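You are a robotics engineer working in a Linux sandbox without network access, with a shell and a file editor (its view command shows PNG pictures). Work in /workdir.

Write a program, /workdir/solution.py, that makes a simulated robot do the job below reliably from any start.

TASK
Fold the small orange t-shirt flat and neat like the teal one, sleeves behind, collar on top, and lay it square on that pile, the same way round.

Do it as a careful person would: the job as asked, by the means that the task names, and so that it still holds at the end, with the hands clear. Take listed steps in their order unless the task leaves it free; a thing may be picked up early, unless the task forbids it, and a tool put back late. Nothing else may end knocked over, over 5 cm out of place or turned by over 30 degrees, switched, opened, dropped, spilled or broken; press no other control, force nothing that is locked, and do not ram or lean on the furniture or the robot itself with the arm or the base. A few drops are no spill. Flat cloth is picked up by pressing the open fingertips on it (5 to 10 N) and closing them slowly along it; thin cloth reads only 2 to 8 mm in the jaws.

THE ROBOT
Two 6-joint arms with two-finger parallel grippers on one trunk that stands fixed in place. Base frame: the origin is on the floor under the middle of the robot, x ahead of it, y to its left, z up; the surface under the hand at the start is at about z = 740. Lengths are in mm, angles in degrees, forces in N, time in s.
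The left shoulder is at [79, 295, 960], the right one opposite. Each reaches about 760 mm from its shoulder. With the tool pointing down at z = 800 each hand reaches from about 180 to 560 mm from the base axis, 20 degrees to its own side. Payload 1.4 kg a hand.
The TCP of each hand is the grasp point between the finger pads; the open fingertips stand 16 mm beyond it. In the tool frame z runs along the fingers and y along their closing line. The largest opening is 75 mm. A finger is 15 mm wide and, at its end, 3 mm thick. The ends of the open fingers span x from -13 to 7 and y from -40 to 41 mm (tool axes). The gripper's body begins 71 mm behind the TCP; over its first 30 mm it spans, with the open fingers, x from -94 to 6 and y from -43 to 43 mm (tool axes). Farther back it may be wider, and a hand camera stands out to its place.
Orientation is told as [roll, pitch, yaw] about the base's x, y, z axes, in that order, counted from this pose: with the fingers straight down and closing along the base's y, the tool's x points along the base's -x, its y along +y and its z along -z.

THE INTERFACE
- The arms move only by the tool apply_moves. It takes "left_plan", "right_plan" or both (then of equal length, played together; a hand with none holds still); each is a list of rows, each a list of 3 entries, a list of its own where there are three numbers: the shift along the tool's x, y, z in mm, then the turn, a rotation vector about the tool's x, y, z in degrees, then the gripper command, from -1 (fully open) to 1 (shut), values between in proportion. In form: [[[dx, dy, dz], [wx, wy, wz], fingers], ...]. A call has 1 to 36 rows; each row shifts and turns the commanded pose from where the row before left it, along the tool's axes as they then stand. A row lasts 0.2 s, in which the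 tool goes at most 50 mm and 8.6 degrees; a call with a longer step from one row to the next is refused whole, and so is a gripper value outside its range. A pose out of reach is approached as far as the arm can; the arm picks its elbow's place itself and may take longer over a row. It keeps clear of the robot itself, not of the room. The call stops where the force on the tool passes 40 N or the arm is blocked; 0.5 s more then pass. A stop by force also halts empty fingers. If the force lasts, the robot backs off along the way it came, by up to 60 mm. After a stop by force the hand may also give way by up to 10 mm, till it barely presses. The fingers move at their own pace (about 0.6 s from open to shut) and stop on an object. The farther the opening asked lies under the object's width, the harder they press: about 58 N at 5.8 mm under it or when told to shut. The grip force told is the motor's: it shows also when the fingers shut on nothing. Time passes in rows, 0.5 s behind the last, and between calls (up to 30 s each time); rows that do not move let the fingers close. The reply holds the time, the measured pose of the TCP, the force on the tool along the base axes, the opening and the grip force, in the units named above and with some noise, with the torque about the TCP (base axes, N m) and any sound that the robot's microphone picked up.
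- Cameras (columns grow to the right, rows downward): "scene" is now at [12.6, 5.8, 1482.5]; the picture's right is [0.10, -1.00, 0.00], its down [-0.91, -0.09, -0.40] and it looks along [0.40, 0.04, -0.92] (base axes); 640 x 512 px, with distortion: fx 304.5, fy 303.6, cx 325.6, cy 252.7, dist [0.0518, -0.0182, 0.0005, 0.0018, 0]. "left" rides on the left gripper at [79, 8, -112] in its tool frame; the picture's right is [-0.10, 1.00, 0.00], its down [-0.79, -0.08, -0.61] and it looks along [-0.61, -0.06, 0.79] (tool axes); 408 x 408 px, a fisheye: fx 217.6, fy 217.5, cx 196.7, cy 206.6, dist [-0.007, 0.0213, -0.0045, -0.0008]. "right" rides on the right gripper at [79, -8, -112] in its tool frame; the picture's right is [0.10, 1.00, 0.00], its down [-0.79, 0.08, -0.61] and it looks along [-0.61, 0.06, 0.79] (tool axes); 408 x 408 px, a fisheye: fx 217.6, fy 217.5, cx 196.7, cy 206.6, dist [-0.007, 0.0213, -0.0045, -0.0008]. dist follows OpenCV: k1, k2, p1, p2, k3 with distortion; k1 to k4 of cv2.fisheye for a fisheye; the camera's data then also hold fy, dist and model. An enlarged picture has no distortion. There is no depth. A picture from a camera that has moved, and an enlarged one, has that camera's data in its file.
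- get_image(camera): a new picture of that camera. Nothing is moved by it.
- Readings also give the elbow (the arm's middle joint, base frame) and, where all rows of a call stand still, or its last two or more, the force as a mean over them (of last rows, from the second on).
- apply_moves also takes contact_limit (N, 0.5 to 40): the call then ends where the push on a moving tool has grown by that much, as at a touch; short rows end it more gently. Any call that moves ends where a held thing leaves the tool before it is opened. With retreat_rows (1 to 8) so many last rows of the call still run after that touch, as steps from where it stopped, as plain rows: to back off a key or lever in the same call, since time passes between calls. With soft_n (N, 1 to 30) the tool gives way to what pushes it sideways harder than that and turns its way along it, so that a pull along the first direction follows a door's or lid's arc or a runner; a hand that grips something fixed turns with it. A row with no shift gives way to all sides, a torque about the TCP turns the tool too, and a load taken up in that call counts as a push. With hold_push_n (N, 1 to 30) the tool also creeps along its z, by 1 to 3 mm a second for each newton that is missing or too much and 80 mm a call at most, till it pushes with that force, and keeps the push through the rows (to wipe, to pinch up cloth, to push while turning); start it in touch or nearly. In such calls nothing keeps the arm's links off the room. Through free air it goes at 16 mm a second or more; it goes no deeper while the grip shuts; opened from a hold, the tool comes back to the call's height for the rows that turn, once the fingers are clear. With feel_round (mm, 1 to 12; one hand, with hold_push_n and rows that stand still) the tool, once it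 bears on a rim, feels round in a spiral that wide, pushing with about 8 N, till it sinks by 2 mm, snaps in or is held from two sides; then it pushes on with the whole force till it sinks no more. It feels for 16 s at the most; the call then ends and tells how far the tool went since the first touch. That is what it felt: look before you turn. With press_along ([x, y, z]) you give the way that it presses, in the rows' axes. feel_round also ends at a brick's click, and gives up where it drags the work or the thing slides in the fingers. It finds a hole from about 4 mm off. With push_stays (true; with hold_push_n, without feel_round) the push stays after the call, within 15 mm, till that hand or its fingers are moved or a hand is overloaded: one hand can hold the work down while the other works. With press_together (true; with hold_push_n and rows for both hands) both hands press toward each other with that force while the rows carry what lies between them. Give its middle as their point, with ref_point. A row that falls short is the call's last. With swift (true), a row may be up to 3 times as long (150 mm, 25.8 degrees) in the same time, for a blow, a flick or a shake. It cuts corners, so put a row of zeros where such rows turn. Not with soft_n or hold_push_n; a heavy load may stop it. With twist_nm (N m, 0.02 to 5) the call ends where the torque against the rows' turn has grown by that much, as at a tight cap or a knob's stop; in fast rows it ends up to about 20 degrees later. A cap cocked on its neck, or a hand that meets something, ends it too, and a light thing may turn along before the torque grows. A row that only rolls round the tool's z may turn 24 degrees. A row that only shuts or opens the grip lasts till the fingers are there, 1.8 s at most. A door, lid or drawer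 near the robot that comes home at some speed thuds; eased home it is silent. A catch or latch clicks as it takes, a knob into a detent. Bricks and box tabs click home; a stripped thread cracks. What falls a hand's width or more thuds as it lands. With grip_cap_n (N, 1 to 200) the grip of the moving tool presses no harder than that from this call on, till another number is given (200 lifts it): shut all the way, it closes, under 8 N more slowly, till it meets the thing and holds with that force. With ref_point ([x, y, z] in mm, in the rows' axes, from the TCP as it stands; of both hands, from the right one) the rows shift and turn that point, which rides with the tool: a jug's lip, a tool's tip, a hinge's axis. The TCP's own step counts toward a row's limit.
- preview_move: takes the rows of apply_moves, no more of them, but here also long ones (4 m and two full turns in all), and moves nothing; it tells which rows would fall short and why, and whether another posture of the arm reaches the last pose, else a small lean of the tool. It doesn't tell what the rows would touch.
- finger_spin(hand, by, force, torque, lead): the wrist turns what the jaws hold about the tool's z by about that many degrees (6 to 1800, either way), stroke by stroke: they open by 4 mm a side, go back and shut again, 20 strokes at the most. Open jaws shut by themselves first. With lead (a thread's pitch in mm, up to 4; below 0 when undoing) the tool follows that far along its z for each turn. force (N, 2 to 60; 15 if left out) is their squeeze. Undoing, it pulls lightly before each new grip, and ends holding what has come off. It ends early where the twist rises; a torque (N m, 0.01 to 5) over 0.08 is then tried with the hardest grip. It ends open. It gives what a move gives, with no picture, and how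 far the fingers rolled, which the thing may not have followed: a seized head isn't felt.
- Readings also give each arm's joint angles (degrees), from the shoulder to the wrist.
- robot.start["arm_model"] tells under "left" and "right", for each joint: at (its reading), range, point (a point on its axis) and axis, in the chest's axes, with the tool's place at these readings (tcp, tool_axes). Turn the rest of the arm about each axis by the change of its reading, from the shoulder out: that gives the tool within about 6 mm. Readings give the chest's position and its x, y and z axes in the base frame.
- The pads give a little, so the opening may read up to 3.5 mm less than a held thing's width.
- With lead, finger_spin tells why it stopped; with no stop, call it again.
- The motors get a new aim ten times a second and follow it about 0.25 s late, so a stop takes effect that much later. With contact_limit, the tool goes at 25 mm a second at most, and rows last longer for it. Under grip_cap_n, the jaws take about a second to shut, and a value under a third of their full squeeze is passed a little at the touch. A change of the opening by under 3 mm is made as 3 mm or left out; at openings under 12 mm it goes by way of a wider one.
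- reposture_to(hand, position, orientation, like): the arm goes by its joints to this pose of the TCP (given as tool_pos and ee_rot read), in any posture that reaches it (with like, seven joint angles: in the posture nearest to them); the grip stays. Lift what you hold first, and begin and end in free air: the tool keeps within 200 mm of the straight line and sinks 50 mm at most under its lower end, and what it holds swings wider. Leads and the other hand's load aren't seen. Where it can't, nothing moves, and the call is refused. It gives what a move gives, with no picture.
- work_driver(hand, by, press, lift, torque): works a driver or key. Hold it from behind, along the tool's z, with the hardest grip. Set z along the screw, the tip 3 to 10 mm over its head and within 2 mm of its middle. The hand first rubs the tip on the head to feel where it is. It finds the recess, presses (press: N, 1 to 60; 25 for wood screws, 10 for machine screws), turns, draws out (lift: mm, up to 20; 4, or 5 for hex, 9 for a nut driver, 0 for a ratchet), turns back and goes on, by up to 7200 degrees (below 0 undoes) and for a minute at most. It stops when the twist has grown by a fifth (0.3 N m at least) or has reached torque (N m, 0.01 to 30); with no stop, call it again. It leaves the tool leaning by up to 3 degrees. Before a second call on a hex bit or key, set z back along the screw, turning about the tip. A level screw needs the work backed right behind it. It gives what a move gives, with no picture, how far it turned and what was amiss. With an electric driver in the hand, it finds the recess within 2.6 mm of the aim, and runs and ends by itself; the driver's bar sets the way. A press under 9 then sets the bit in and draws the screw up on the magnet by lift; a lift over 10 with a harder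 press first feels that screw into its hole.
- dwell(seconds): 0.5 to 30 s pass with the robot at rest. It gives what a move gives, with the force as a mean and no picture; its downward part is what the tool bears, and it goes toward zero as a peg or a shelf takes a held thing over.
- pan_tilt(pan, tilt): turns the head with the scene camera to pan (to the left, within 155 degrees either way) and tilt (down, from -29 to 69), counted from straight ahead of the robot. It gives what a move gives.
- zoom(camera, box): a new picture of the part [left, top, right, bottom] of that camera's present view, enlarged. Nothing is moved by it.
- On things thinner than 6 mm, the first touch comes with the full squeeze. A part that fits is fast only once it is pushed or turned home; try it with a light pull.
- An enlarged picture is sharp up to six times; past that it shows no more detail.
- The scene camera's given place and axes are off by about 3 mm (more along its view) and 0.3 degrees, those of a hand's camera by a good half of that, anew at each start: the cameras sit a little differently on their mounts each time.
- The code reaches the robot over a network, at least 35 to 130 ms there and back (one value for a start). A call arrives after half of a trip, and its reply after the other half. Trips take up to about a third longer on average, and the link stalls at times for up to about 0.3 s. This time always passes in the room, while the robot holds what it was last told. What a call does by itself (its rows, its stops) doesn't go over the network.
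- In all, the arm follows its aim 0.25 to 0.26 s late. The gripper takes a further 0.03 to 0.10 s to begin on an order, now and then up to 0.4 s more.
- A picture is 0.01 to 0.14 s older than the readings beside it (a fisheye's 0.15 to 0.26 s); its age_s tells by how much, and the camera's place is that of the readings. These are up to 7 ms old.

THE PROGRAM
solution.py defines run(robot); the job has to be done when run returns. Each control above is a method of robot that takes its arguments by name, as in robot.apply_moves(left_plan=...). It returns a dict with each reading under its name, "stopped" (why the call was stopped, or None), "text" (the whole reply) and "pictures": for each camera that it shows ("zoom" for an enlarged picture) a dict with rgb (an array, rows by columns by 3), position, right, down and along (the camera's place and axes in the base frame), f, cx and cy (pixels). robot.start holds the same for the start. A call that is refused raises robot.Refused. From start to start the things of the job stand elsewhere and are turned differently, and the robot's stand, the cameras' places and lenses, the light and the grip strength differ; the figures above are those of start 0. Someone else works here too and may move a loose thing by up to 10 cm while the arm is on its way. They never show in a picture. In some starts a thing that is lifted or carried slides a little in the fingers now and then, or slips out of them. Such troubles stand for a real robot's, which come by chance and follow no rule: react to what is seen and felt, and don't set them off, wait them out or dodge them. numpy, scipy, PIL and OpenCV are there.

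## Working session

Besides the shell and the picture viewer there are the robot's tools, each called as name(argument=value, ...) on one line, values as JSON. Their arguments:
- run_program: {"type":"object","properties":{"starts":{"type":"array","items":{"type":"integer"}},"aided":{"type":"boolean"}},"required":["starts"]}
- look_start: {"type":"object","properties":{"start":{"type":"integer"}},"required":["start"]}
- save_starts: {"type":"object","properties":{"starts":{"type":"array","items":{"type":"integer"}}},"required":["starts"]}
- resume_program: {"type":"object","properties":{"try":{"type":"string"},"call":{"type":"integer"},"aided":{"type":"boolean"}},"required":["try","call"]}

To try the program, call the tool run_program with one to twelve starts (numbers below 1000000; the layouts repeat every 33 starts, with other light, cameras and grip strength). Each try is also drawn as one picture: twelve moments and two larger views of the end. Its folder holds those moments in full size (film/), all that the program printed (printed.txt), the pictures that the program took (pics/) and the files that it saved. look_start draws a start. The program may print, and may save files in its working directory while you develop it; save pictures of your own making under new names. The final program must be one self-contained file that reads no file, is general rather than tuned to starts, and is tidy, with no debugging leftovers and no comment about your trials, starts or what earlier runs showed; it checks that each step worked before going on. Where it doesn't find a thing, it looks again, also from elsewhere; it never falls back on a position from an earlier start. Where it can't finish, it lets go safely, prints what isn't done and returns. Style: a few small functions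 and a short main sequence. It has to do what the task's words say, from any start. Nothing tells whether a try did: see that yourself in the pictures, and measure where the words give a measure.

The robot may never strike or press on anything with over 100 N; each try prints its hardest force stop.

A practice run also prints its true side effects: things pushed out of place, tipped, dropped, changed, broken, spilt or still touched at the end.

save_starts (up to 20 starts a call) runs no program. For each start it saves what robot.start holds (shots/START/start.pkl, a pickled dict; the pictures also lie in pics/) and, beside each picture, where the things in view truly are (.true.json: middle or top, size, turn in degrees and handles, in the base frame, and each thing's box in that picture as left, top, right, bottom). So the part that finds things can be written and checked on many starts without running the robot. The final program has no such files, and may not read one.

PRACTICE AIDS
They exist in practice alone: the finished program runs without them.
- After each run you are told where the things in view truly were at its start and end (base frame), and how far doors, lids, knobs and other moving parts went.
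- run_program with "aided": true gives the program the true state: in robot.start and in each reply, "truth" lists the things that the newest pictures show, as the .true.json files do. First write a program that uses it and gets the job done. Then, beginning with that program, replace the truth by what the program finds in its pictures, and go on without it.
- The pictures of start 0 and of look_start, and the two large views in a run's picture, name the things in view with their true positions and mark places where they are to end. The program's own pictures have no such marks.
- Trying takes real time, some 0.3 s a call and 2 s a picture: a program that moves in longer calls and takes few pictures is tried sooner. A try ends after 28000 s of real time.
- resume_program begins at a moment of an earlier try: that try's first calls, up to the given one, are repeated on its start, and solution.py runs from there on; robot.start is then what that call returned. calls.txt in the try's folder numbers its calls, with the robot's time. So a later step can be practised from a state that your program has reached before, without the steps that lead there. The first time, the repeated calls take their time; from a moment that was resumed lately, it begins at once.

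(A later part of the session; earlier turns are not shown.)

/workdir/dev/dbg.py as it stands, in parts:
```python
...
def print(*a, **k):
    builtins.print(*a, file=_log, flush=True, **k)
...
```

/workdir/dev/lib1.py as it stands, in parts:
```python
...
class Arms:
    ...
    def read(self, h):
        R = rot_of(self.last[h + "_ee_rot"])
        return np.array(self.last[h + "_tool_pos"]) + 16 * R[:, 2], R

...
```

View /workdir/dev/a.png

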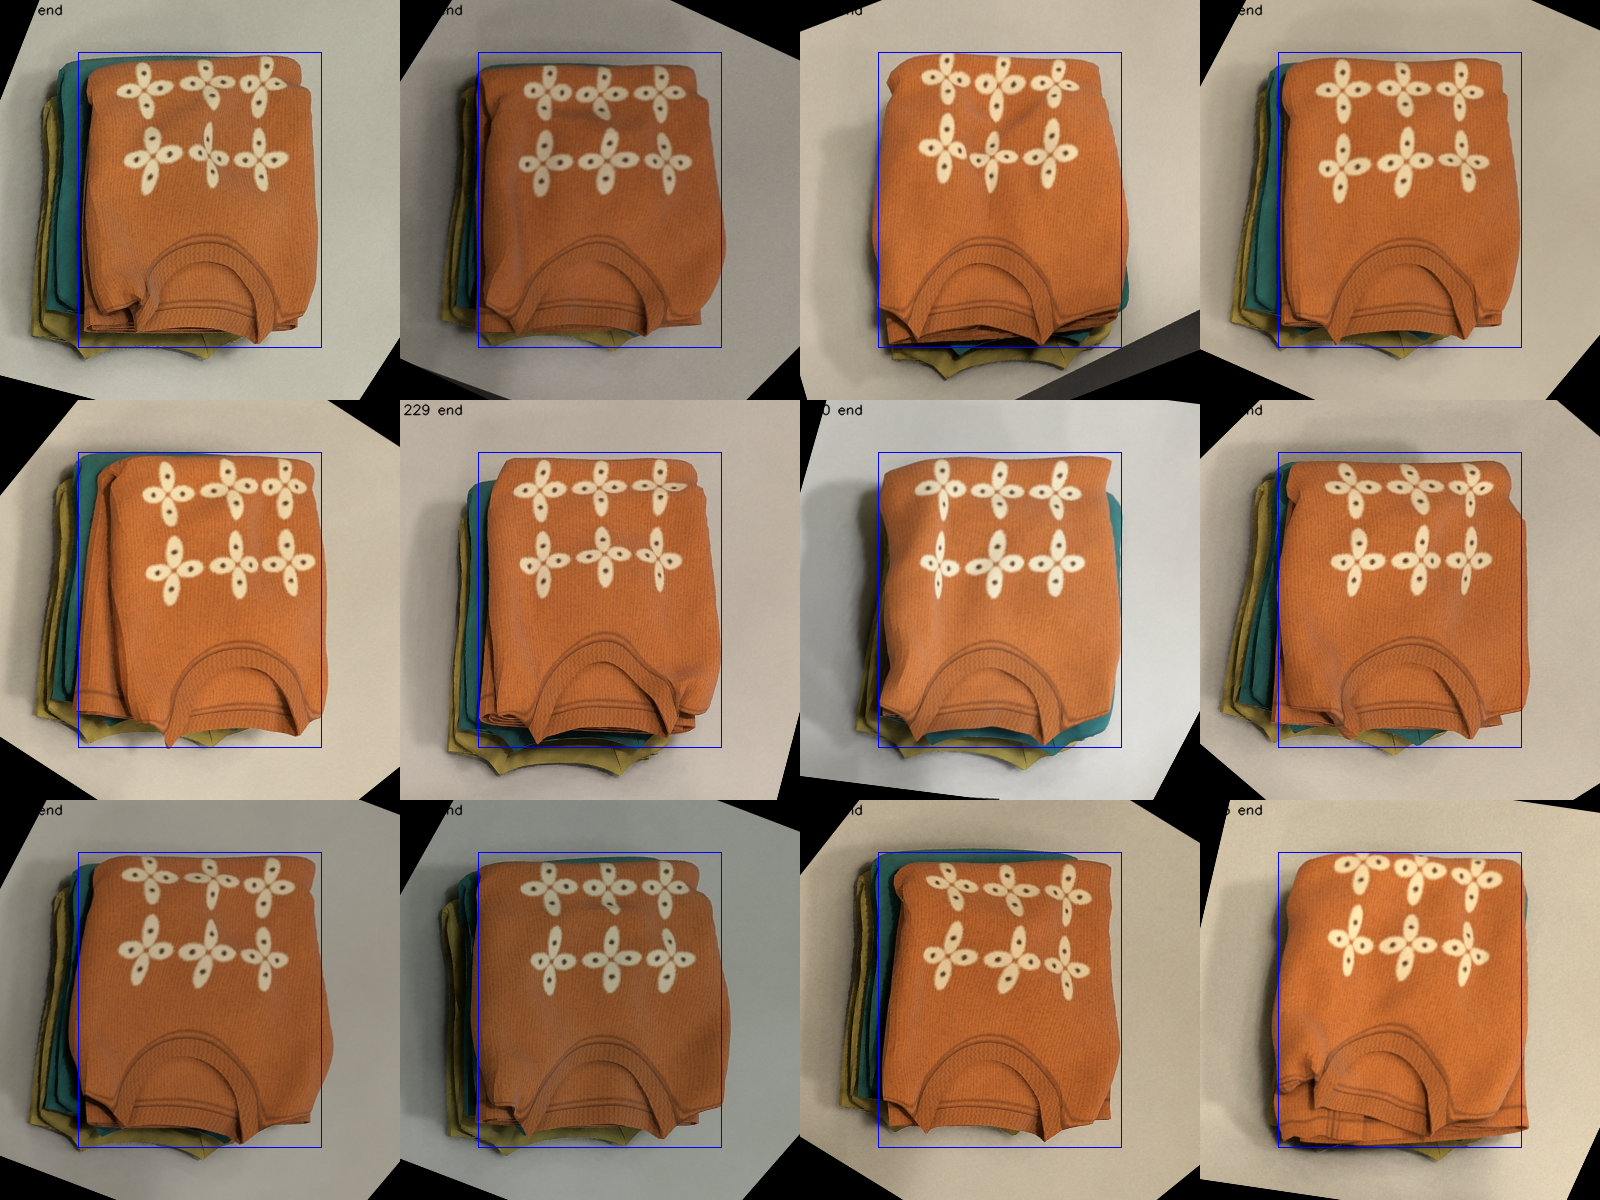

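View /workdir/dev/b.png

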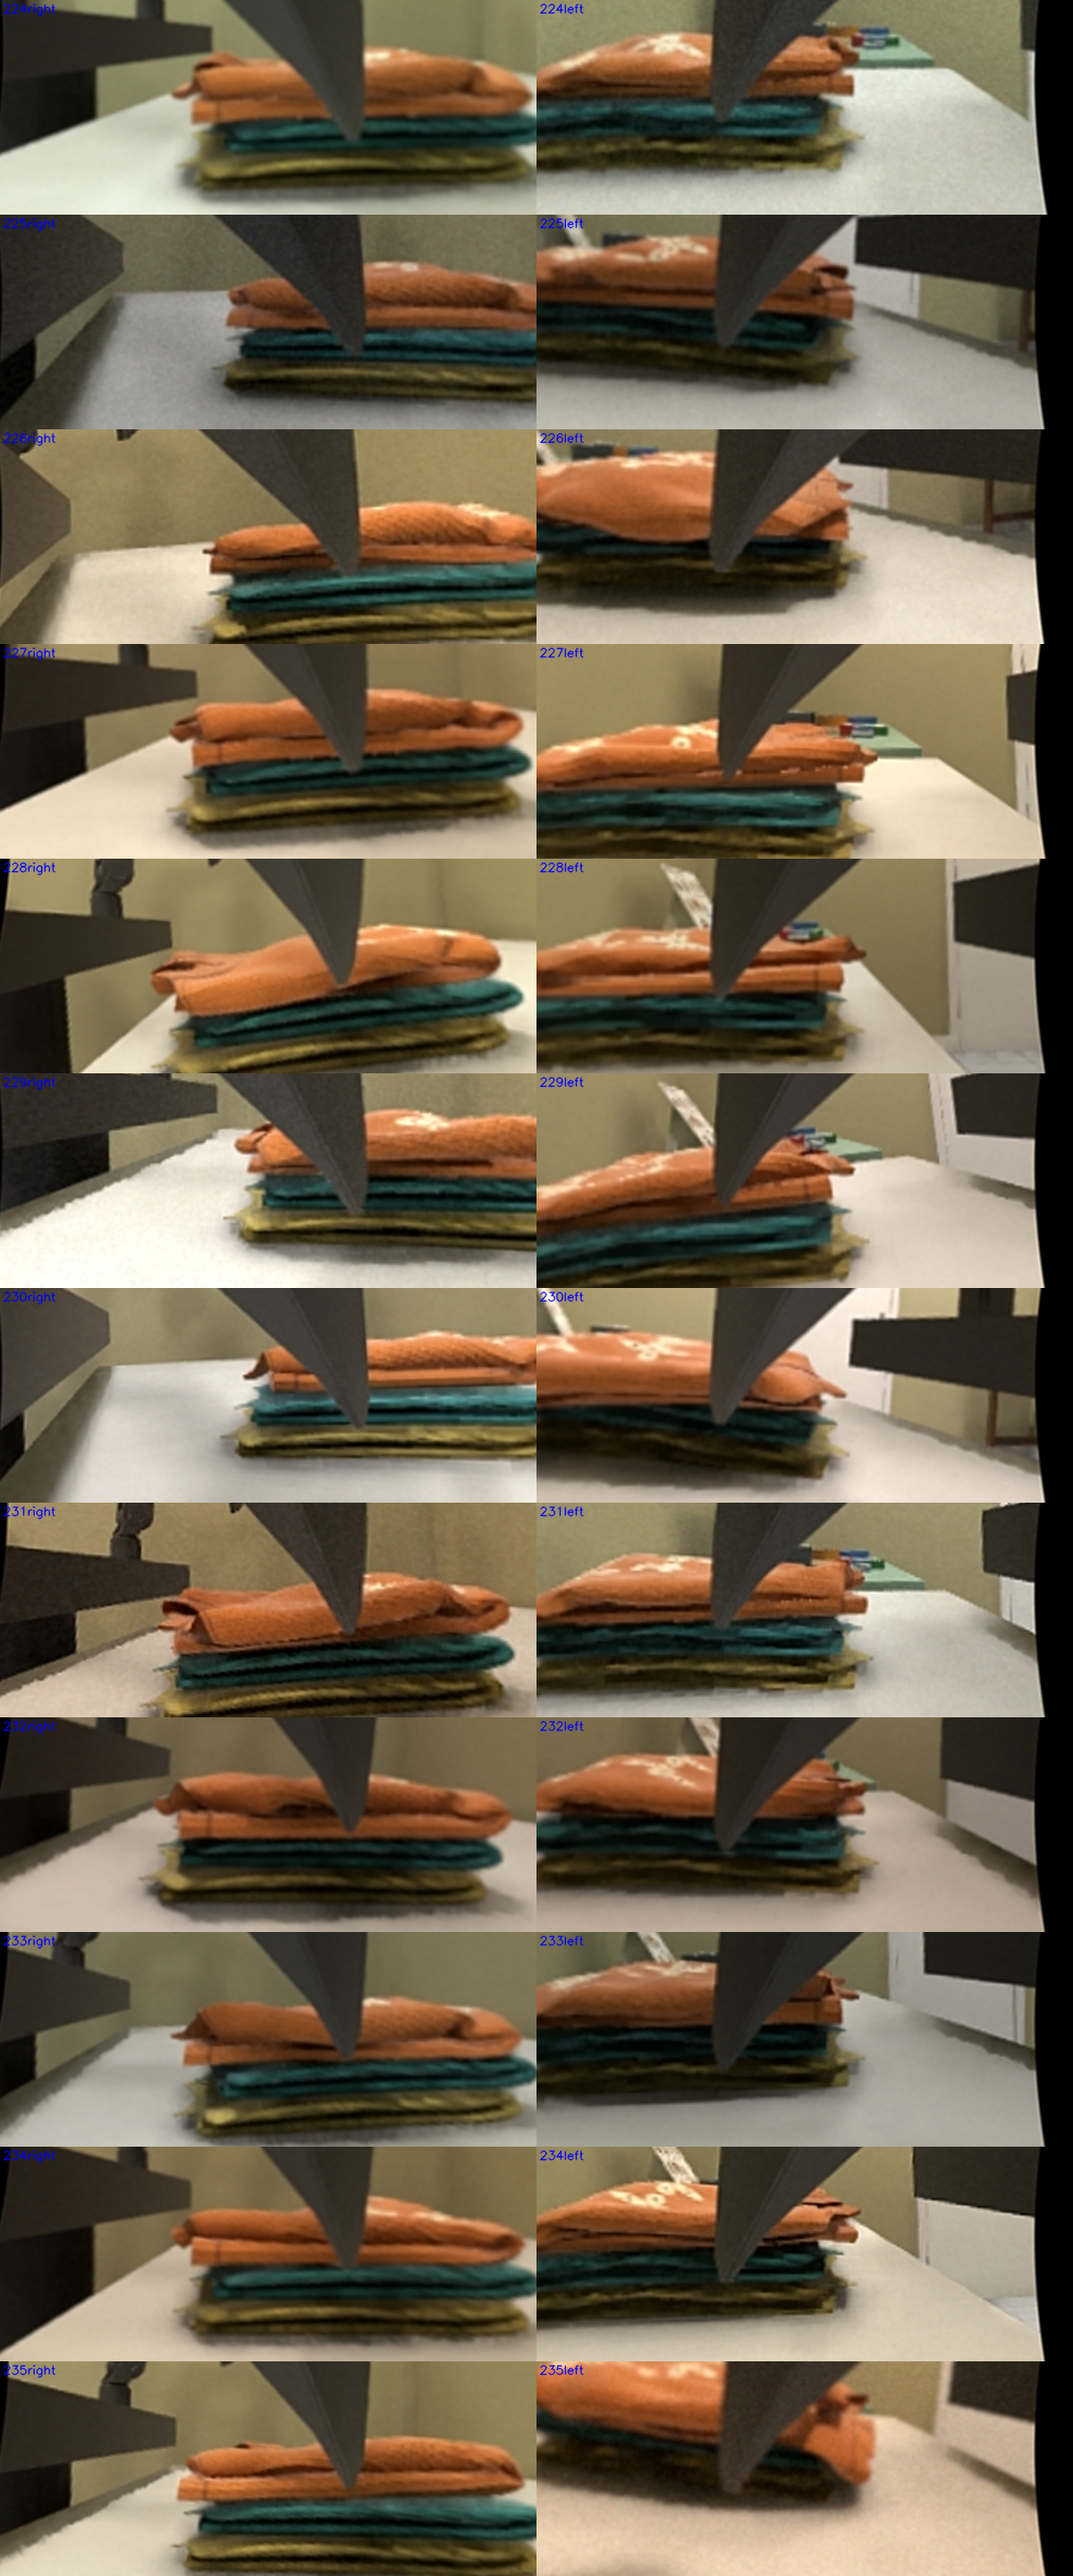

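```bash
cd /workdir/runs; for s in 230 235 226; do echo == $s; cat 065_start$s/log.txt | cut -c1-220; done; grep -h -A1 stopped 065_start225/log.txt 065_start229/log.txt | cut -c1-300
```

```text
== 230
{}
frame [658. -70.] 175.9 gap 1.5 v+ [164. 165.] v- [-165. -165.] ext [   0. -257.] [449. 257.]
frame [ 502. -172.] 94.7 gap 4.1 v+ [166. 164.] v- [-162. -163.] ext [   5. -256.] [446. 254.]
pressed {'left': [3.0, -19.0, -3.6]} t=38/0 | l [243 141 744] e[ 2 -4 13] F[-2  0 13] w32.8 | r [ 357 -167  739] e[ 1  3 16] F[-2  0 11] w33.0
pressed {'right': [4.0, -5.0, 0.0]} t=38/0 | l [243 141 744] e[ 2 -4 13] F[-2  0 13] w32.8 | r [ 357 -167  739] e[ 1  3 16] F[-2  0 11] w33.0
pressed {'left': [-3.0, -3.0, 0.0]} t=42/0 | l [247 123 744] e[ 4 -3 13] F[-2  0 14] w33.0 | r [ 360 -172  739] e[ 1  4 15] F[-3  1 10] w33.0
pressed {'right': [-1.0, -2.0, 0.0]} t=42/0 | l [247 123 744] e[ 4 -3 13] F[-2  0 14] w33.0 | r [ 360 -172  739] e[ 1  4 15] F[-3  1 10] w33.0
pressed {'left': [-3.0, 2.0, 0.0]} t=46/0 | l [245 119 744] e[ 5 -4 13] F[-1  0 12] w33.0 | r [ 360 -172  739] e[ 1  4 15] F[-2 -1 10] w33.0
lifted [0. 0.] t=52/0 | l [241 124 757] e[ 1  2 -1] F[ 0 -1 -2] w2.6 | r [ 355 -177  746] e[-4 -1 -6] F[ 1  0 -1] w3.5
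over t=55/0 | l [503 139 760] e[ 0 -1  6] F[-4  1  1] w2.6 | r [ 436 -166  758] e[-1  0  4] F[-1  0  1] w3.5
frame [ 484. -186.] 94.6 gap 3.4 v+ [81. 83.] v- [-165. -162.] ext [  -2. -256.] [446.  83.]
frame [ 333. -173.] 91.1 gap 2.9 v+ [83. 82.] v- [-166. -161.] ext [  -2. -256.] [447.  83.]
pressed {'left': [-2.0, 4.0, 5.2]} t=96/0 | l [569 160 743] e[ 8 -2 25] F[1 1 7] w33.0 | r [ 481 -153  740] e[ 4  4 22] F[-3  0  7] w33.0
pressed {'right': [-2.0, 7.0, 0.0]} t=96/0 | l [569 160 743] e[ 8 -2 25] F[1 1 7] w33.0 | r [ 481 -153  740] e[ 4  4 22] F[-3  0  7] w33.0
pressed {'left': [-2.0, 2.0, 1.1]} t=101/0 | l [566 163 744] e[ 7 -2 25] F[1 1 7] w33.0 | r [ 480 -148  740] e[ 5  1 21] F[-1  0  7] w33.0
pressed {'right': [1.0, 2.0, 0.0]} t=101/0 | l [566 163 744] e[ 7 -2 25] F[1 1 7] w33.0 | r [ 480 -148  740] e[ 5  1 21] F[-1  0  7] w33.0
lifted [  1.8 -13.2] t=107/0 | l [557 166 752] e[-2  1 -6] F[-3  0  0] w3.3 | r [ 472 -153  745] e[-4 -3 -9] F[ 0  2 -1] w3.3
over t=110/0 | l [307 157 760] e[ 7 -1  2] F[0 0 2] w3.3 | r [ 394 -152  757] e[ 4 -1  3] F[-1  0  0] w3.3
frame [ 342. -175.] 89.1 gap 2.5 v+ [83. 84.] v- [-85. -82.] ext [  0. -85.] [446.  84.]
frame [239.   3.] 0.9 gap 3.1 v+ [84. 82.] v- [-84. -81.] ext [  2. -85.] [443.  84.]
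pressed {'left': [-2.0, -2.0, 0.0]} t=156/0 | l [651  71 758] e[13  0 24] F[ 2 -1  3] w33.0 | r [654 -58 749] e[11  5 24] F[-4 -1  3] w33.0
pressed {'right': [-1.0, 1.0, 0.0]} t=156/0 | l [651  71 758] e[13  0 24] F[ 2 -1  3] w33.0 | r [654 -58 749] e[11  5 24] F[-4 -1  3] w33.0
lifted [  3.1 -11.6] t=162/0 | l [638  72 762] e[  0   1 -11] F[ 5 -1 -1] w3.3 | r [643 -60 751] e[  1   3 -12] F[ 0  0 -1] w2.2
trim [12. -2.] turn 7.9
over t=168/0 | l [301  52 771] e[ 9 -8  6] F[0 0 2] w3.1 | r [315 -55 772] e[4 6 8] F[0 0 2] w2.2
push [ 304. -511.] -3.9 goal [ 390. -250.] -16
beside t=184/0 | r [ 277 -606  751] e[ 0 -2 -3] F[ 0 -1  0] w74.8
pushed t=188/0 | r [ 342 -339  751] e[-1 -4 -3] F[ 0 -1 -1] w74.8
teal [ 387. -259.] -19.9 [218. 181.]
packet [344.  11.] 9.9 [233. 175.]
pressed {'left': [-2.0, -0.0, 0.0]} t=203/0 | l [435  87 753] e[ 8 -6 17] F[-2  1  6] w33.0 | r [451 -44 745] e[ 5  2 18] F[-2 -1  6] w33.0
pressed {'right': [-4.0, -1.0, 0.0]} t=203/0 | l [435  87 753] e[ 8 -6 17] F[-2  1  6] w33.0 | r [451 -44 745] e[ 5  2 18] F[-2 -1  6] w33.0
pressed {'right': [-3.0, -1.0, 0.0]} t=206/0 | l [435  87 753] e[ 8 -6 17] F[-1  2  5] w33.0 | r [450 -44 746] e[ 7  3 19] F[0 0 8] w33.0
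lifted [  3.1 -11.6] t=212/0 | l [428  89 766] e[ 1 -4 -2] F[ 2 -1 -1] w5.9 | r [443 -45 750] e[ 0  2 -9] F[ 0  0 -1] w4.2
down t=222/0 | l [ 503 -235  816] e[  1 -11  20] F[ 2 -2  3] w5.7 | r [ 452 -355  798] e[0 4 1] F[0 1 1] w4.2
Not done: the shirt is on the pile, but its size or an edge is 27 mm off
LAID [10. 27.] 2.2 [226. 185.] [-102.  -68.] [125. 117.]
push [ 406. -237.] -17.9 goal [ 316. -485.] -5
beside t=261/0 | r [ 447 -151  748] e[-3  1 -3] F[2 1 0] w75.0
pushed t=265/0 | r [ 320 -381  750] e[ 6  5 -2] F[1 1 0] w75.0
orange [ 329. -470.] 4.3 [224. 189.]
== 235
{}
frame [693.  70.] -172.4 gap 1.1 v+ [166. 166.] v- [-166. -166.] ext [  -3. -258.] [451. 259.]
frame [ 550. -161.] 99.6 gap 2.4 v+ [168. 167.] v- [-165. -165.] ext [   2. -261.] [448. 257.]
frame [ 504. -173.] 92.2 gap 3.0 v+ [165. 160.] v- [-161. -161.] ext [   1. -257.] [450. 255.]
pressed {'left': [-16.0, -16.0, -2.1]} t=58/0 | l [258 149 742] e[ 2 -2 12] F[-1 -1 11] w32.9 | r [ 361 -164  744] e[ 2  3 16] F[-2  0  9] w32.9
pressed {'right': [-11.0, 10.0, 0.0]} t=58/0 | l [258 149 742] e[ 2 -2 12] F[-1 -1 11] w32.9 | r [ 361 -164  744] e[ 2  3 16] F[-2  0  9] w32.9
pressed {'left': [-4.0, 0.0, -0.5]} t=63/0 | l [242 133 742] e[ 2 -2 12] F[-1 -1 11] w32.9 | r [ 353 -155  744] e[ 5  2 15] F[-1  0  8] w32.9
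pressed {'right': [-7.0, 2.0, 0.0]} t=63/0 | l [242 133 742] e[ 2 -2 12] F[-1 -1 11] w32.9 | r [ 353 -155  744] e[ 5  2 15] F[-1  0  8] w32.9
pressed {'left': [-2.0, 0.0, -0.4]} t=67/0 | l [238 134 743] e[ 2 -2 12] F[-1 -1 10] w32.9 | r [ 346 -154  743] e[ 5  1 15] F[-2  0  8] w32.9
pressed {'right': [1.0, 2.0, 0.0]} t=67/0 | l [238 134 743] e[ 2 -2 12] F[-1 -1 10] w32.9 | r [ 346 -154  743] e[ 5  1 15] F[-2  0  8] w32.9
lifted [0. 0.] t=73/0 | l [235 139 755] e[-1  4 -2] F[ 1  0 -2] w1.8 | r [ 339 -158  754] e[-2 -3 -4] F[ 3  0 -2] w2.3
over t=76/0 | l [497 144 760] e[-1  0  6] F[-3  2  0] w1.8 | r [ 420 -152  758] e[-2 -1  4] F[-1  0  0] w2.3
frame [ 462. -174.] 91.4 gap 3.6 v+ [91. 89.] v- [-170. -167.] ext [  -3. -261.] [448.  91.]
frame [ 332. -176.] 90.3 gap 3.5 v+ [97. 85.] v- [-170. -165.] ext [  -3. -260.] [448.  96.]
pressed {'left': [8.0, -1.0, 5.1]} t=112/0 | l [576 156 747] e[ 6 -4 24] F[1 0 7] w32.9 | r [ 483 -159  744] e[ 5  2 20] F[-2 -1  8] w32.9
pressed {'right': [-1.0, 11.0, 0.0]} t=112/0 | l [576 156 747] e[ 6 -4 24] F[1 0 7] w32.9 | r [ 483 -159  744] e[ 5  2 20] F[-2 -1  8] w32.9
pressed {'left': [4.0, -3.0, 0.2]} t=117/0 | l [582 155 747] e[ 3 -3 24] F[1 0 6] w32.9 | r [ 482 -150  744] e[ 5  0 20] F[-1  0  7] w32.9
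pressed {'right': [7.0, 2.0, 0.0]} t=117/0 | l [582 155 747] e[ 3 -3 24] F[1 0 6] w32.9 | r [ 482 -150  744] e[ 5  0 20] F[-1  0  7] w32.9
pressed {'left': [-1.0, -4.0, -0.1]} t=122/0 | l [587 153 748] e[ 4 -2 25] F[-1  0  5] w32.9 | r [ 490 -147  743] e[ 6  1 20] F[-1 -1  7] w32.9
pressed {'right': [-2.0, -2.0, 0.0]} t=122/0 | l [587 153 748] e[ 4 -2 25] F[-1  0  5] w32.9 | r [ 490 -147  743] e[ 6  1 20] F[-1 -1  7] w32.9
lifted [-16.   -1.6] t=129/0 | l [578 155 753] e[-5  0 -9] F[ 5 -1  0] w2.3 | r [ 482 -152  748] e[-3 -4 -9] F[ 2  2 -1] w3.7
over t=132/0 | l [312 151 762] e[4 0 4] F[0 0 2] w2.3 | r [ 373 -148  758] e[6 0 4] F[0 0 1] w3.7
frame [ 320. -177.] 84.7 gap 4.4 v+ [92. 82.] v- [-93. -83.] ext [  1. -93.] [448.  91.]
frame [239. -15.] 4.4 gap 5.1 v+ [90. 83.] v- [-93. -82.] ext [  1. -93.] [443.  89.]
pressed {'left': [-5.0, -7.0, 0.0]} t=177/0 | l [647  75 763] e[ 9 -4 25] F[1 0 3] w32.9 | r [656 -45 763] e[12  2 25] F[-1  0  3] w32.9
pressed {'right': [-5.0, 5.0, 0.0]} t=177/0 | l [647  75 763] e[ 9 -4 25] F[1 0 3] w32.9 | r [656 -45 763] e[12  2 25] F[-1  0  3] w32.9
pressed {'left': [-1.0, -1.0, 0.0]} t=180/0 | l [640  70 762] e[ 7 -3 24] F[-6  2  4] w32.9 | r [650 -40 762] e[10  2 24] F[-1  1  2] w32.9
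pressed {'right': [1.0, -1.0, 0.0]} t=180/0 | l [640  70 762] e[ 7 -3 24] F[-6  2  4] w32.9 | r [650 -40 762] e[10  2 24] F[-1  1  2] w32.9
lifted failed w3.5 w0.9
frame [247.  -9.] 3.4 gap 6.0 v+ [90. 84.] v- [-96. -83.] ext [  0. -96.] [436.  90.]
pressed {'left': [-7.0, -10.0, 0.0]} t=202/0 | l [654  73 763] e[ 8 -2 25] F[-4  1  3] w33.4 | r [662 -45 762] e[10  1 24] F[-3 -1  4] w32.9
pressed {'right': [-8.0, 9.0, 0.0]} t=202/0 | l [654  73 763] e[ 8 -2 25] F[-4  1  3] w33.4 | r [662 -45 762] e[10  1 24] F[-3 -1  4] w32.9
pressed {'left': [-1.0, -2.0, 0.0]} t=206/0 | l [647  63 763] e[ 8 -3 25] F[-4  2  4] w33.6 | r [654 -36 763] e[10  2 25] F[0 0 2] w32.9
pressed {'right': [0.0, -0.0, 0.0]} t=206/0 | l [647  63 763] e[ 8 -3 25] F[-4  2  4] w33.6 | r [654 -36 763] e[10  2 25] F[0 0 2] w32.9
lifted [-10.4  -0.5] t=212/0 | l [633  65 767] e[ -6  -1 -12] F[ 0  0 -1] w3.7 | r [642 -39 766] e[ -2  -1 -11] F[ 4  2 -1] w2.5
trim [-17. -13.] turn 15.7
over t=218/0 | l [267  28 773] e[ 1 -4  8] F[0 0 3] w3.5 | r [305 -68 772] e[3 5 7] F[-1  1  1] w2.3
push [ 386. -380.] 0.7 goal [ 390. -300.] 0
beside t=240/0 | r [ 385 -476  751] e[-3 -1 -4] F[ 2 -1 -2] w75.0
pushed t=241/0 | r [ 385 -399  753] e[ 0 -4 -2] F[ 1 -1  0] w75.0
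teal [ 387. -297.] -0.9 [220. 184.]
packet [329.  21.] 20.1 [217. 198.]
pressed {'left': [2.0, 1.0, 0.0]} t=257/0 | l [396 106 760] e[ 8 -8 22] F[-1  2 10] w32.7 | r [442 -18 747] e[ 5  1 19] F[ 0 -1  7] w32.0
pressed {'right': [3.0, 1.0, 0.0]} t=257/0 | l [396 106 760] e[ 8 -8 22] F[-1  2 10] w32.7 | r [442 -18 747] e[ 5  1 19] F[ 0 -1  7] w32.0
lifted [-10.4  -0.5] t=264/0 | l [383 113 772] e[-5 -1 -3] F[ 1 -1 -2] w5.3 | r [436 -22 751] e[ -1  -3 -10] F[ 1  2 -1] w2.3
down t=275/0 | l [ 478 -231  813] e[-6 -6 18] F[-6  5  3] w5.3 | r [ 480 -375  800] e[-2 -2  3] F[-3  1  0] w2.3
Not done: the shirt is on the pile, but its size or an edge is 34 mm off
LAID [-5. 24.] -5.6 [233. 210.] [-117.  -77.] [112. 126.]
push [ 382. -273.] -6.4 goal [ 381. -357.] -5
beside t=316/0 | r [ 386 -175  750] e[-2  3 -4] F[ 0  0 -1] w74.8
pushed t=317/0 | r [ 382 -254  751] e[ 2  8 -3] F[ 2  2 -2] w74.8
orange [ 383. -345.] 0.2 [229. 202.]
== 226
{}
frame [634.  97.] -168.8 gap 1.3 v+ [165. 165.] v- [-165. -165.] ext [  -0. -258.] [449. 258.]
frame [ 531. -174.] 96.2 gap 3.2 v+ [166. 164.] v- [-163. -163.] ext [   4. -257.] [447. 255.]
pressed {'left': [-9.0, -2.0, 3.0]} t=39/0 | l [262 133 740] e[ 2 -3 12] F[-1  0 12] w32.9 | r [ 387 -174  744] e[ 4  2 17] F[-2  0  9] w32.9
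pressed {'right': [2.0, 6.0, 0.0]} t=39/0 | l [262 133 740] e[ 2 -3 12] F[-1  0 12] w32.9 | r [ 387 -174  744] e[ 4  2 17] F[-2  0  9] w32.9
pressed {'left': [-4.0, -0.0, 0.2]} t=43/0 | l [254 133 740] e[ 4 -1 11] F[-2  1 10] w32.9 | r [ 390 -171  744] e[ 5  0 16] F[-3  0 10] w32.9
pressed {'right': [-4.0, 3.0, 0.0]} t=43/0 | l [254 133 740] e[ 4 -1 11] F[-2  1 10] w32.9 | r [ 390 -171  744] e[ 5  0 16] F[-3  0 10] w32.9
pressed {'left': [-3.0, 0.0, 0.4]} t=47/0 | l [252 133 740] e[ 5 -1 13] F[-2  1 12] w32.9 | r [ 387 -168  744] e[ 7  0 17] F[-1  0  9] w32.9
pressed {'right': [-1.0, 1.0, 0.0]} t=47/0 | l [252 133 740] e[ 5 -1 13] F[-2  1 12] w32.9 | r [ 387 -168  744] e[ 7  0 17] F[-1  0  9] w32.9
lifted [0. 0.] t=54/0 | l [248 137 751] e[ 1  3 -3] F[ 0  0 -1] w2.1 | r [ 381 -170  754] e[ 0 -3 -4] F[ 1  1 -2] w2.3
over t=57/0 | l [509 161 759] e[-2  0  5] F[-2  1  0] w2.1 | r [ 463 -160  758] e[-1  0  4] F[-1  0  0] w2.3
frame [ 500. -172.] 94.7 gap 3.1 v+ [90. 83.] v- [-170. -165.] ext [  -5. -258.] [446.  90.]
frame [ 330. -178.] 90.4 gap 2.8 v+ [89. 84.] v- [-170. -164.] ext [  -4. -257.] [448.  88.]
pressed {'left': [2.0, -4.0, 2.1]} t=93/0 | l [571 155 744] e[ 6 -1 25] F[-4  1  7] w32.9 | r [ 482 -159  744] e[ 5  1 22] F[0 0 6] w32.9
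pressed {'right': [6.0, 1.0, 0.0]} t=93/0 | l [571 155 744] e[ 6 -1 25] F[-4  1  7] w32.9 | r [ 482 -159  744] e[ 5  1 22] F[0 0 6] w32.9
pressed {'left': [5.0, -3.0, 1.0]} t=97/0 | l [570 152 744] e[ 3  0 24] F[1 1 8] w33.1 | r [ 488 -158  744] e[ 4  2 20] F[-4  0  7] w32.9
pressed {'right': [3.0, -1.0, 0.0]} t=97/0 | l [570 152 744] e[ 3  0 24] F[1 1 8] w33.1 | r [ 488 -158  744] e[ 4  2 20] F[-4  0  7] w32.9
pressed {'left': [-5.0, 0.0, -0.9]} t=100/0 | l [579 149 745] e[ 6  0 24] F[-2  1  8] w33.1 | r [ 488 -158  744] e[ 4  2 20] F[-2  0  6] w32.9
lifted [-5.1  2.9] t=107/0 | l [569 151 751] e[-3  1 -7] F[ 3  0 -1] w2.3 | r [ 480 -164  748] e[ -4  -4 -10] F[-1 -1  0] w3.7
over t=110/0 | l [310 146 762] e[ 4 -2  4] F[-1  0  1] w2.3 | r [ 383 -159  758] e[5 0 4] F[1 1 2] w3.7
frame [ 327. -184.] 84.8 gap 2.9 v+ [86. 85.] v- [-86. -85.] ext [ -0. -86.] [446.  87.]
frame [236.  -3.] 1.6 gap 3.1 v+ [85. 85.] v- [-84. -86.] ext [  1. -86.] [442.  87.]
pressed {'left': [-3.0, -4.0, 0.0]} t=150/0 | l [648  75 753] e[11 -2 23] F[-2  1  3] w32.9 | r [649 -61 759] e[11  0 24] F[-3 -1  4] w32.9
pressed {'right': [-6.0, 7.0, 0.0]} t=150/0 | l [648  75 753] e[11 -2 23] F[-2  1  3] w32.9 | r [649 -61 759] e[11  0 24] F[-3 -1  4] w32.9
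pressed {'left': [0.0, 0.0, 0.0]} t=154/0 | l [645  70 753] e[10 -2 23] F[-4  1  3] w32.9 | r [644 -53 759] e[12  1 24] F[-3 -1  4] w32.9
pressed {'right': [-1.0, 1.0, 0.0]} t=154/0 | l [645  70 753] e[10 -2 23] F[-4  1  3] w32.9 | r [644 -53 759] e[12  1 24] F[-3 -1  4] w32.9
lifted [-0.2  1.8] t=160/0 | l [634  72 756] e[  0  -1 -11] F[ 2 -1  0] w3.0 | r [632 -54 763] e[  0   0 -11] F[6 2 0] w3.0
trim [-2.  2.] turn 5.8
over t=166/0 | l [281  58 769] e[ 3 -6  5] F[1 0 1] w2.8 | r [299 -58 770] e[5 6 6] F[0 2 0] w3.0
push [ 324. -389.] -12.9 goal [ 390. -250.] -16
beside t=182/0 | r [ 280 -480  751] e[-2 -4 -3] F[ 0 -2  0] w75.0
pushed t=185/0 | r [ 340 -340  751] e[-4 -5 -3] F[ 0 -1  0] w75.0
teal [ 380. -243.] -21.8 [219. 180.]
packet [344.   4.] 6.4 [229. 195.]
pressed {'left': [-4.0, -0.0, 0.0]} t=199/0 | l [436  77 757] e[ 9 -5 19] F[-1  2  7] w32.9 | r [449 -62 747] e[ 6 -1 18] F[ 1 -2  7] w32.2
pressed {'right': [-2.0, -0.0, 0.0]} t=199/0 | l [436  77 757] e[ 9 -5 19] F[-1  2  7] w32.9 | r [449 -62 747] e[ 6 -1 18] F[ 1 -2  7] w32.2
pressed {'left': [3.0, 0.0, 0.0]} t=202/0 | l [432  76 756] e[ 9 -6 18] F[-2  2  7] w32.9 | r [449 -62 747] e[ 6 -1 18] F[-2 -2  7] w32.2
lifted [-0.2  1.8] t=208/0 | l [422  79 763] e[-2 -2 -6] F[ 1  0 -2] w3.2 | r [441 -62 753] e[-2 -1 -8] F[ 2  1 -1] w4.6
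down t=217/0 | l [ 495 -215  808] e[-3 -6 12] F[ 3 -1  1] w3.2 | r [ 436 -351  797] e[-4 -1  0] F[-3  1  0] w4.6
Not done: the shirt is on the pile, but its size or an edge is 33 mm off
LAID [ 1. 16.] -6.0 [229. 203.] [-116.  -82.] [119. 123.]
push [ 387. -228.] -27.8 goal [ 329. -373.] -21
beside t=256/0 | r [ 425 -141  750] e[-1  0 -5] F[3 2 0] w75.0
pushed t=258/0 | r [ 355 -273  753] e[ 7  5 -2] F[2 1 1] w75.0
orange [ 321. -356.] -24.1 [228. 199.]
  stopped: None ['left hand out of reach, approached as far as the arm can: row 1 (row 1: the arm is stretched; short by 0.0 mm and 3.0 degrees)']
  at t=232/0 | l [ 480 -228  816] e[0 0 0] F[0 0 0] w23.4 | r [ 438 -354  798] e[0 0 0] F[-1  0  1] w23.4
--
  stopped: None ["right hand out of reach, approached as far as the arm can: row 3 (row 3: the arm would meet the robot's body; short by 3.0 mm and 0.0 degrees)"]
  at t=180/0 | l [224  88 765] e[0 0 0] F[2 0 0] w13.6 | r [222 -61 763] e[0 0 0] F[ 2  1 -2] w13.9
```

```bash
cd /workdir/dev; cat > lv.py <<'E'
import sys,glob,re,numpy as np
num=lambda s:[float(x) for x in re.findall(r"-?\d+\.?\d*",s)]
rows=[]
for run in sys.argv[1:]:
  for d in sorted(glob.glob(f"../runs/{run}_start*")):
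    try: L=open(d+"/log.txt").read().split("\n")
    except: continue
    g=lambda p:[l for l in L if l.startswith(p)]
    if not g("LAID") or not g("down") or not g("teal"): continue
    t=num(g("teal")[-1]); pk=num(g("packet")[-1]); dn=num(g("down")[-1].split("|",1)[1]); la=num(g("LAID")[-1]); lf=g("lifted")[-1]
    dr=num(lf.split("t=")[0]); li=num(lf.split("|",1)[1])
    a=np.radians(t[2]); s=np.array([np.cos(a),np.sin(a)]); v=np.array([-s[1],s[0]])
    l=np.array(dn[0:2])-t[:2]; r=np.array(dn[10:12])-t[:2]
    b=np.radians(pk[2]); pv=np.array([-np.sin(b),np.cos(b)])
    pl=(np.array(li[0:2])-pk[:2])@pv; pr=(np.array(li[10:12])-pk[:2])@pv
    print(d[8:], "pile %4.0f %4.0f %5.1f"%tuple(t[:3]), "pk a%5.1f w%3.0f"%(pk[2],pk[4]), "grab v %3.0f %3.0f"%(pl,pr), "down v %3.0f %3.0f"%(l@v,r@v), "ez %3.0f %3.0f"%(dn[5],dn[15]), "z %3.0f %3.0f"%(dn[2],dn[12]),"w %.1f %.1f"%(dn[9],dn[19]),"drift %5.1f %5.1f"%tuple(dr), "LAID %3.0f %3.0f a%5.1f w%3.0f"%(la[0],la[1],la[2],la[4]), "edges %4.0f %4.0f"%(la[6],la[8]))
    rows.append([t[0],t[1],t[2],pk[2],pk[4],(pl+pr)/2,(l@v+r@v)/2,dn[5],dn[15],dr[0],dr[1],dn[9],dn[19],la[2],la[1]])
R=np.array(rows); names="px py pa pka pkw grabv downv ezl ezr dx dy wl wr la lv".split()
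for i,n in enumerate(names): print(n,"mean %.1f sd %.1f corr %.2f"%(R[:,i].mean(),R[:,i].std(),np.corrcoef(R[:,i],R[:,-1])[0,1]))
np.save("lv.npy",R)
E
python3 lv.py 061 062 063 064 065
```

```text
061_start165 pile  418 -281 740.0 pk a740.0 w217 grab v  37 -92 down v  46 -94 ez   1   2 z 797 799 w 1.9 5.4 drift   8.2   0.1 LAID  -1   4 a  2.1 w194 edges  -97   97
061_start166 pile  399 -301 740.0 pk a740.0 w238 grab v  48 -91 down v  34 -102 ez  10   2 z 805 800 w 2.1 4.9 drift  -3.8  -2.5 LAID  -3  -2 a  2.0 w195 edges -105   92
061_start167 pile  417 -285 740.0 pk a740.0 w239 grab v  33 -98 down v  21 -102 ez  12   2 z 808 799 w 5.0 5.0 drift  -1.8  -2.8 LAID -11   6 a -0.2 w197 edges  -93  104
061_start168 pile  388 -277 740.0 pk a740.0 w222 grab v  32 -96 down v  48 -87 ez   8   3 z 804 800 w 5.4 5.1 drift   4.8   0.6 LAID  -2  10 a -2.2 w188 edges  -83  106
061_start169 pile  387 -295 740.0 pk a740.0 w225 grab v  57 -78 down v  30 -103 ez  13  19 z 808 817 w 4.2 3.6 drift   1.0  -2.8 LAID  -3  -0 a  2.5 w192 edges -103   91
061_start170 pile  403 -278 740.0 pk a740.0 w218 grab v  41 -99 down v   5 -110 ez   9   2 z 805 799 w 5.3 5.6 drift   1.0  -0.3 LAID   7  14 a  0.6 w209 edges  -96  113
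061_start171 pile  454 -237 740.0 pk a740.0 w233 grab v  39 -95 down v  14 -103 ez  16   3 z 812 800 w 4.8 4.8 drift   6.8  -2.6 LAID  -7  14 a -2.2 w195 edges  -82  113
061_start178 pile  392 -244 740.0 pk a740.0 w240 grab v  36 -100 down v  -6 -114 ez   6   2 z 802 799 w 4.4 4.8 drift  -5.3   4.4 LAID  -1   3 a  0.3 w196 edges  -96  100
061_start179 pile  465 -272 740.0 pk a740.0 w221 grab v  46 -89 down v  48 -87 ez   6  -6 z 802 791 w 4.6 5.0 drift  -1.6   1.6 LAID   1   5 a -3.1 w190 edges  -88  105
061_start180 pile  522 -239 740.0 pk a740.0 w236 grab v  32 -106 down v  59 -81 ez  14  -7 z 809 790 w 4.9 5.3 drift   3.1  -3.0 LAID -10  -5 a  3.0 w204 edges -105   95
061_start190 pile  488 -249 740.0 pk a740.0 w240 grab v  58 -87 down v  56 -82 ez   6   3 z 801 800 w 1.9 4.6 drift  -3.0  -0.4 LAID -12   9 a -1.4 w198 edges  -87  111
061_start197 pile  399 -262 740.0 pk a740.0 w236 grab v  42 -94 down v -15 -115 ez  16   3 z 812 801 w 5.3 3.0 drift  -5.4  -2.8 LAID   4  11 a -4.6 w189 edges  -79  112
062_start172 pile  395 -308 740.0 pk a740.0 w228 grab v  22 -99 down v  39 -94 ez  12   4 z 808 801 w 3.7 4.8 drift   1.3  -4.2 LAID  -2   2 a  4.8 w185 edges  -91   95
062_start174 pile  380 -233 740.0 pk a740.0 w235 grab v  39 -91 down v  22 -99 ez  10   3 z 805 800 w 3.6 4.4 drift  -3.7  -1.8 LAID -10   7 a  6.3 w180 edges  -86   98
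062_start176 pile  377 -252 740.0 pk a740.0 w244 grab v  41 -97 down v -16 -118 ez   7   3 z 803 800 w 2.2 3.7 drift   6.4   1.1 LAID -13  12 a -1.1 w189 edges  -83  107
062_start177 pile  387 -322 740.0 pk a740.0 w240 grab v  30 -92 down v  26 -98 ez  14   5 z 810 802 w 4.1 5.5 drift  -2.1  -1.3 LAID   0   2 a  0.4 w190 edges  -95   95
062_start182 pile  391 -294 740.0 pk a740.0 w227 grab v  37 -94 down v  29 -107 ez   1   4 z 797 801 w 3.4 5.6 drift  -2.8   5.9 LAID  -2   8 a -0.4 w205 edges  -94  111
062_start183 pile  376 -240 740.0 pk a740.0 w231 grab v  38 -92 down v   3 -109 ez   8   3 z 804 800 w 1.9 4.2 drift   0.9  -3.3 LAID -10   4 a  2.3 w188 edges  -92   96
062_start184 pile  371 -252 740.0 pk a740.0 w250 grab v  40 -95 down v  20 -106 ez   8   1 z 804 798 w 4.1 4.4 drift  -1.6  -4.2 LAID -14   2 a  1.9 w183 edges  -90   93
062_start186 pile  412 -279 740.0 pk a740.0 w233 grab v  32 -96 down v  43 -86 ez  11   6 z 807 803 w 3.5 4.8 drift   5.3  -5.7 LAID  -4   4 a -1.8 w192 edges  -91  102
062_start188 pile  387 -274 740.0 pk a740.0 w235 grab v  31 -97 down v  -7 -111 ez  17   0 z 813 797 w 4.2 4.2 drift   8.4  -2.9 LAID   4  11 a -1.4 w199 edges  -89  108
062_start189 pile  420 -293 740.0 pk a740.0 w232 grab v  41 -85 down v  40 -90 ez  12   3 z 808 800 w 6.2 5.0 drift  -1.6   4.1 LAID  -1   7 a  1.6 w180 edges  -86   96
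062_start192 pile  375 -255 740.0 pk a740.0 w231 grab v  33 -95 down v  -2 -110 ez  14   2 z 810 799 w 5.0 4.3 drift  -4.6   0.0 LAID  -6  10 a -1.8 w187 edges  -84  104
064_start212 pile  472 -275   9.7 pk a  9.7 w176 grab v  68 -73 down v  71 -74 ez  10   4 z 806 801 w 2.0 5.7 drift  -5.1   1.6 LAID  -1   2 a  2.0 w187 edges  -94   93
064_start213 pile  504 -264  16.9 pk a  6.1 w193 grab v  63 -73 down v  62 -68 ez  14   3 z 809 800 w 4.0 4.6 drift   3.5  -4.9 LAID  -2   4 a -2.2 w207 edges  -99  108
064_start214 pile  430 -290  10.5 pk a  2.0 w173 grab v  59 -69 down v  58 -69 ez  18   4 z 814 801 w 3.2 5.0 drift  -0.4   2.4 LAID  -4  10 a -3.3 w193 edges  -83  111
064_start215 pile  393 -293  -3.0 pk a  9.1 w174 grab v  60 -70 down v  69 -73 ez   0   2 z 796 799 w 2.0 6.1 drift   4.5   6.3 LAID  -3  -1 a  6.0 w185 edges  -99   90
064_start216 pile  375 -242 -14.8 pk a 10.0 w186 grab v  64 -74 down v  72 -72 ez   8   1 z 804 798 w 2.1 4.8 drift  -3.2   1.8 LAID  -4   1 a  1.8 w194 edges  -97   97
064_start217 pile  372 -253  -9.6 pk a  3.7 w182 grab v  64 -71 down v  67 -68 ez  10   2 z 806 799 w 5.0 4.0 drift   4.8  -4.8 LAID  -6  11 a  5.2 w190 edges  -86  105
064_start218 pile  463 -266  11.6 pk a  0.8 w184 grab v  62 -72 down v  67 -72 ez   9   1 z 805 799 w 5.3 3.4 drift  -5.1   5.0 LAID  -3  14 a  1.0 w199 edges  -87  113
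064_start219 pile  414 -269  11.5 pk a  7.7 w180 grab v  60 -67 down v  62 -68 ez  14   4 z 810 801 w 2.9 4.7 drift   2.0 -10.7 LAID   1   0 a  0.4 w189 edges  -93   95
064_start220 pile  391 -257 -18.0 pk a  7.3 w183 grab v  63 -75 down v  68 -72 ez   8   2 z 804 799 w 2.0 4.9 drift  -4.3  -5.0 LAID -10  -2 a  2.7 w203 edges -110   95
064_start221 pile  389 -275 -18.1 pk a -1.0 w185 grab v  68 -76 down v  67 -72 ez  15   4 z 811 801 w 2.7 5.1 drift   5.6  -3.1 LAID   3  -2 a  2.1 w194 edges -100   93
064_start222 pile  417 -294   7.5 pk a 14.3 w170 grab v  61 -72 down v  65 -72 ez  11   5 z 806 802 w 4.6 5.3 drift   0.9  -3.0 LAID  -1   1 a  1.2 w171 edges  -86   86
064_start223 pile  485 -250  13.9 pk a  5.6 w179 grab v  65 -70 down v  68 -72 ez   7   3 z 802 800 w 2.2 5.1 drift   1.5   7.4 LAID  -3   9 a  0.6 w191 edges  -85  106
065_start224 pile  431 -291  11.0 pk a  6.0 w172 grab v  61 -71 down v  61 -73 ez  12   4 z 808 801 w 3.5 5.5 drift  -7.9  -3.4 LAID  -7  -3 a  1.9 w180 edges  -93   86
065_start225 pile  373 -254 -18.7 pk a  7.2 w177 grab v  64 -75 down v  61 -73 ez  17   1 z 813 798 w 5.6 4.5 drift   7.4  -8.2 LAID   6   9 a -0.4 w188 edges  -82  106
065_start226 pile  380 -243 -21.8 pk a  6.4 w195 grab v  66 -76 down v  69 -79 ez  12   0 z 808 797 w 3.2 4.6 drift  -0.2   1.8 LAID   1  16 a -6.0 w203 edges  -82  123
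065_start227 pile  423 -290   8.3 pk a  8.3 w176 grab v  62 -71 down v  67 -68 ez   5   5 z 801 802 w 4.9 5.2 drift   0.0   2.1 LAID  -4  -2 a  6.1 w186 edges  -96   93
065_start228 pile  398 -294   4.8 pk a  3.9 w178 grab v  60 -69 down v  64 -70 ez   9   4 z 804 801 w 2.3 5.1 drift  -1.1   1.0 LAID  -6   1 a  2.0 w194 edges  -96   97
065_start229 pile  425 -268  -0.5 pk a  2.9 w176 grab v  50 -62 down v  58 -61 ez  10   4 z 806 802 w 3.7 5.4 drift  -4.2   2.6 LAID   5  -5 a  3.5 w187 edges  -98   86
065_start230 pile  387 -259 -19.9 pk a  9.9 w175 grab v  62 -72 down v  62 -68 ez  20   1 z 816 798 w 5.7 4.2 drift   3.1 -11.6 LAID  10  27 a  2.2 w185 edges  -68  117
065_start231 pile  413 -287   8.0 pk a  4.1 w187 grab v  62 -73 down v  69 -75 ez   7   3 z 803 800 w 1.5 5.3 drift   0.2   5.2 LAID  -1  -0 a  7.0 w197 edges -103   97
065_start232 pile  378 -314   1.8 pk a 10.6 w182 grab v  62 -75 down v  64 -73 ez   9   3 z 805 800 w 2.3 4.6 drift   2.4   0.1 LAID  -3  -0 a  2.9 w201 edges -104   97
065_start233 pile  387 -320  -4.6 pk a  1.3 w188 grab v  66 -75 down v  68 -75 ez  11   3 z 807 800 w 3.8 5.1 drift   2.1  -0.3 LAID  -3   5 a -1.5 w199 edges  -94  105
065_start234 pile  369 -299   1.5 pk a  2.5 w171 grab v  61 -70 down v  64 -67 ez   8   2 z 804 799 w 1.9 5.2 drift  -0.0  -1.0 LAID  -8   6 a  0.2 w180 edges  -83   97
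065_start235 pile  387 -297  -0.9 pk a 20.1 w198 grab v  68 -77 down v  67 -77 ez  18   3 z 813 800 w 5.3 2.3 drift -10.4  -0.5 LAID  -5  24 a -5.6 w210 edges  -77  126
px mean 409.8 sd 37.4 corr -0.14
py mean -273.7 sd 23.1 corr 0.23
pa mean 361.9 sd 370.3 corr 0.05
pka mean 365.5 sd 366.6 corr 0.06
pkw mean 206.2 sd 27.0 corr 0.09
grabv mean -16.0 sd 12.3 corr -0.05
downv mean -20.4 sd 21.2 corr -0.19
ezl mean 10.5 sd 4.4 corr 0.36
ezr mean 2.8 sd 3.3 corr -0.13
dx mean 0.1 sd 4.3 corr 0.03
dy mean -0.9 sd 4.0 corr -0.08
wl mean 3.7 sd 1.3 corr 0.43
wr mean 4.8 sd 0.7 corr -0.55
la mean 0.8 sd 3.0 corr -0.54
lv mean 5.6 sd 6.8 corr 1.00
```

```bash
cd /workdir/runs; grep -n "" 065_start230/calls.txt | sed -n 140,175p | cut -c1-200; cat ../dev/res.py; ls 065_start230/pics | tail -30
```

```text
140:140 188.0 s apply_moves
141:141 189.1 s apply_moves
142:142 190.7 s apply_moves
143:143 192.9 s apply_moves
144:144 193.0 s get_image
145:145 193.1 s zoom
146:146 193.2 s get_image
147:147 193.3 s zoom
148:148 198.8 s apply_moves
149:149 198.8 s get_image
150:150 199.9 s apply_moves
151:151 200.7 s apply_moves
152:152 202.1 s apply_moves
153:153 202.8 s apply_moves
154:154 202.9 s get_image
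155:155 203.0 s get_image
156:156 203.8 s apply_moves
157:157 204.6 s apply_moves
158:158 205.7 s apply_moves
159:159 206.5 s apply_moves
160:160 206.6 s get_image
161:161 208.8 s apply_moves
162:162 211.7 s apply_moves
163:163 212.4 s apply_moves
164:164 214.5 s apply_moves
165:165 218.0 s apply_moves
166:166 222.2 s apply_moves
167:167 223.1 s apply_moves
168:168 224.5 s apply_moves
169:169 225.9 s apply_moves
170:170 230.7 s apply_moves
171:171 230.7 s get_image
172:172 231.0 s zoom
173:173 234.8 s apply_moves
174:174 236.0 s apply_moves
175:175 236.1 s get_image
# usage: res.py run [pattern]: short logs
import sys,glob,re
pat=sys.argv[2] if len(sys.argv)>2 else r"^(\{|frame|packet|LAID|Not|  |strays|teal|orange)"
for d in sorted(glob.glob(f'/workdir/runs/{sys.argv[1]}_start*'),key=lambda d:int(d.split('start')[-1])):
    print('==',d.split('start')[-1])
    for l in open(d+'/log.txt'):
        l=l.rstrip()
        if l.startswith('lifted') and 'lifted' not in pat: print('   w',re.findall(r'w([\d.]+)',l), l.split(' t=')[0][7:])
        elif re.search(pat,l): print(re.sub(r' +',' ',l.replace(' 740.',''))[:150])
167_scene.json
167_scene.png
168_zoom.json
168_zoom.png
170_scene.json
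170_scene.png
175_left.json
175_left.png
176_right.json
176_right.png
181_right.json
181_right.png
194_scene.json
194_scene.png
195_zoom.json
195_zoom.png
198_right.json
198_right.png
204_left.json
204_left.png
207_scene.json
207_scene.png
208_zoom.json
208_zoom.png
210_scene.json
210_scene.png
219_scene.json
219_scene.png
220_zoom.json
220_zoom.png
```

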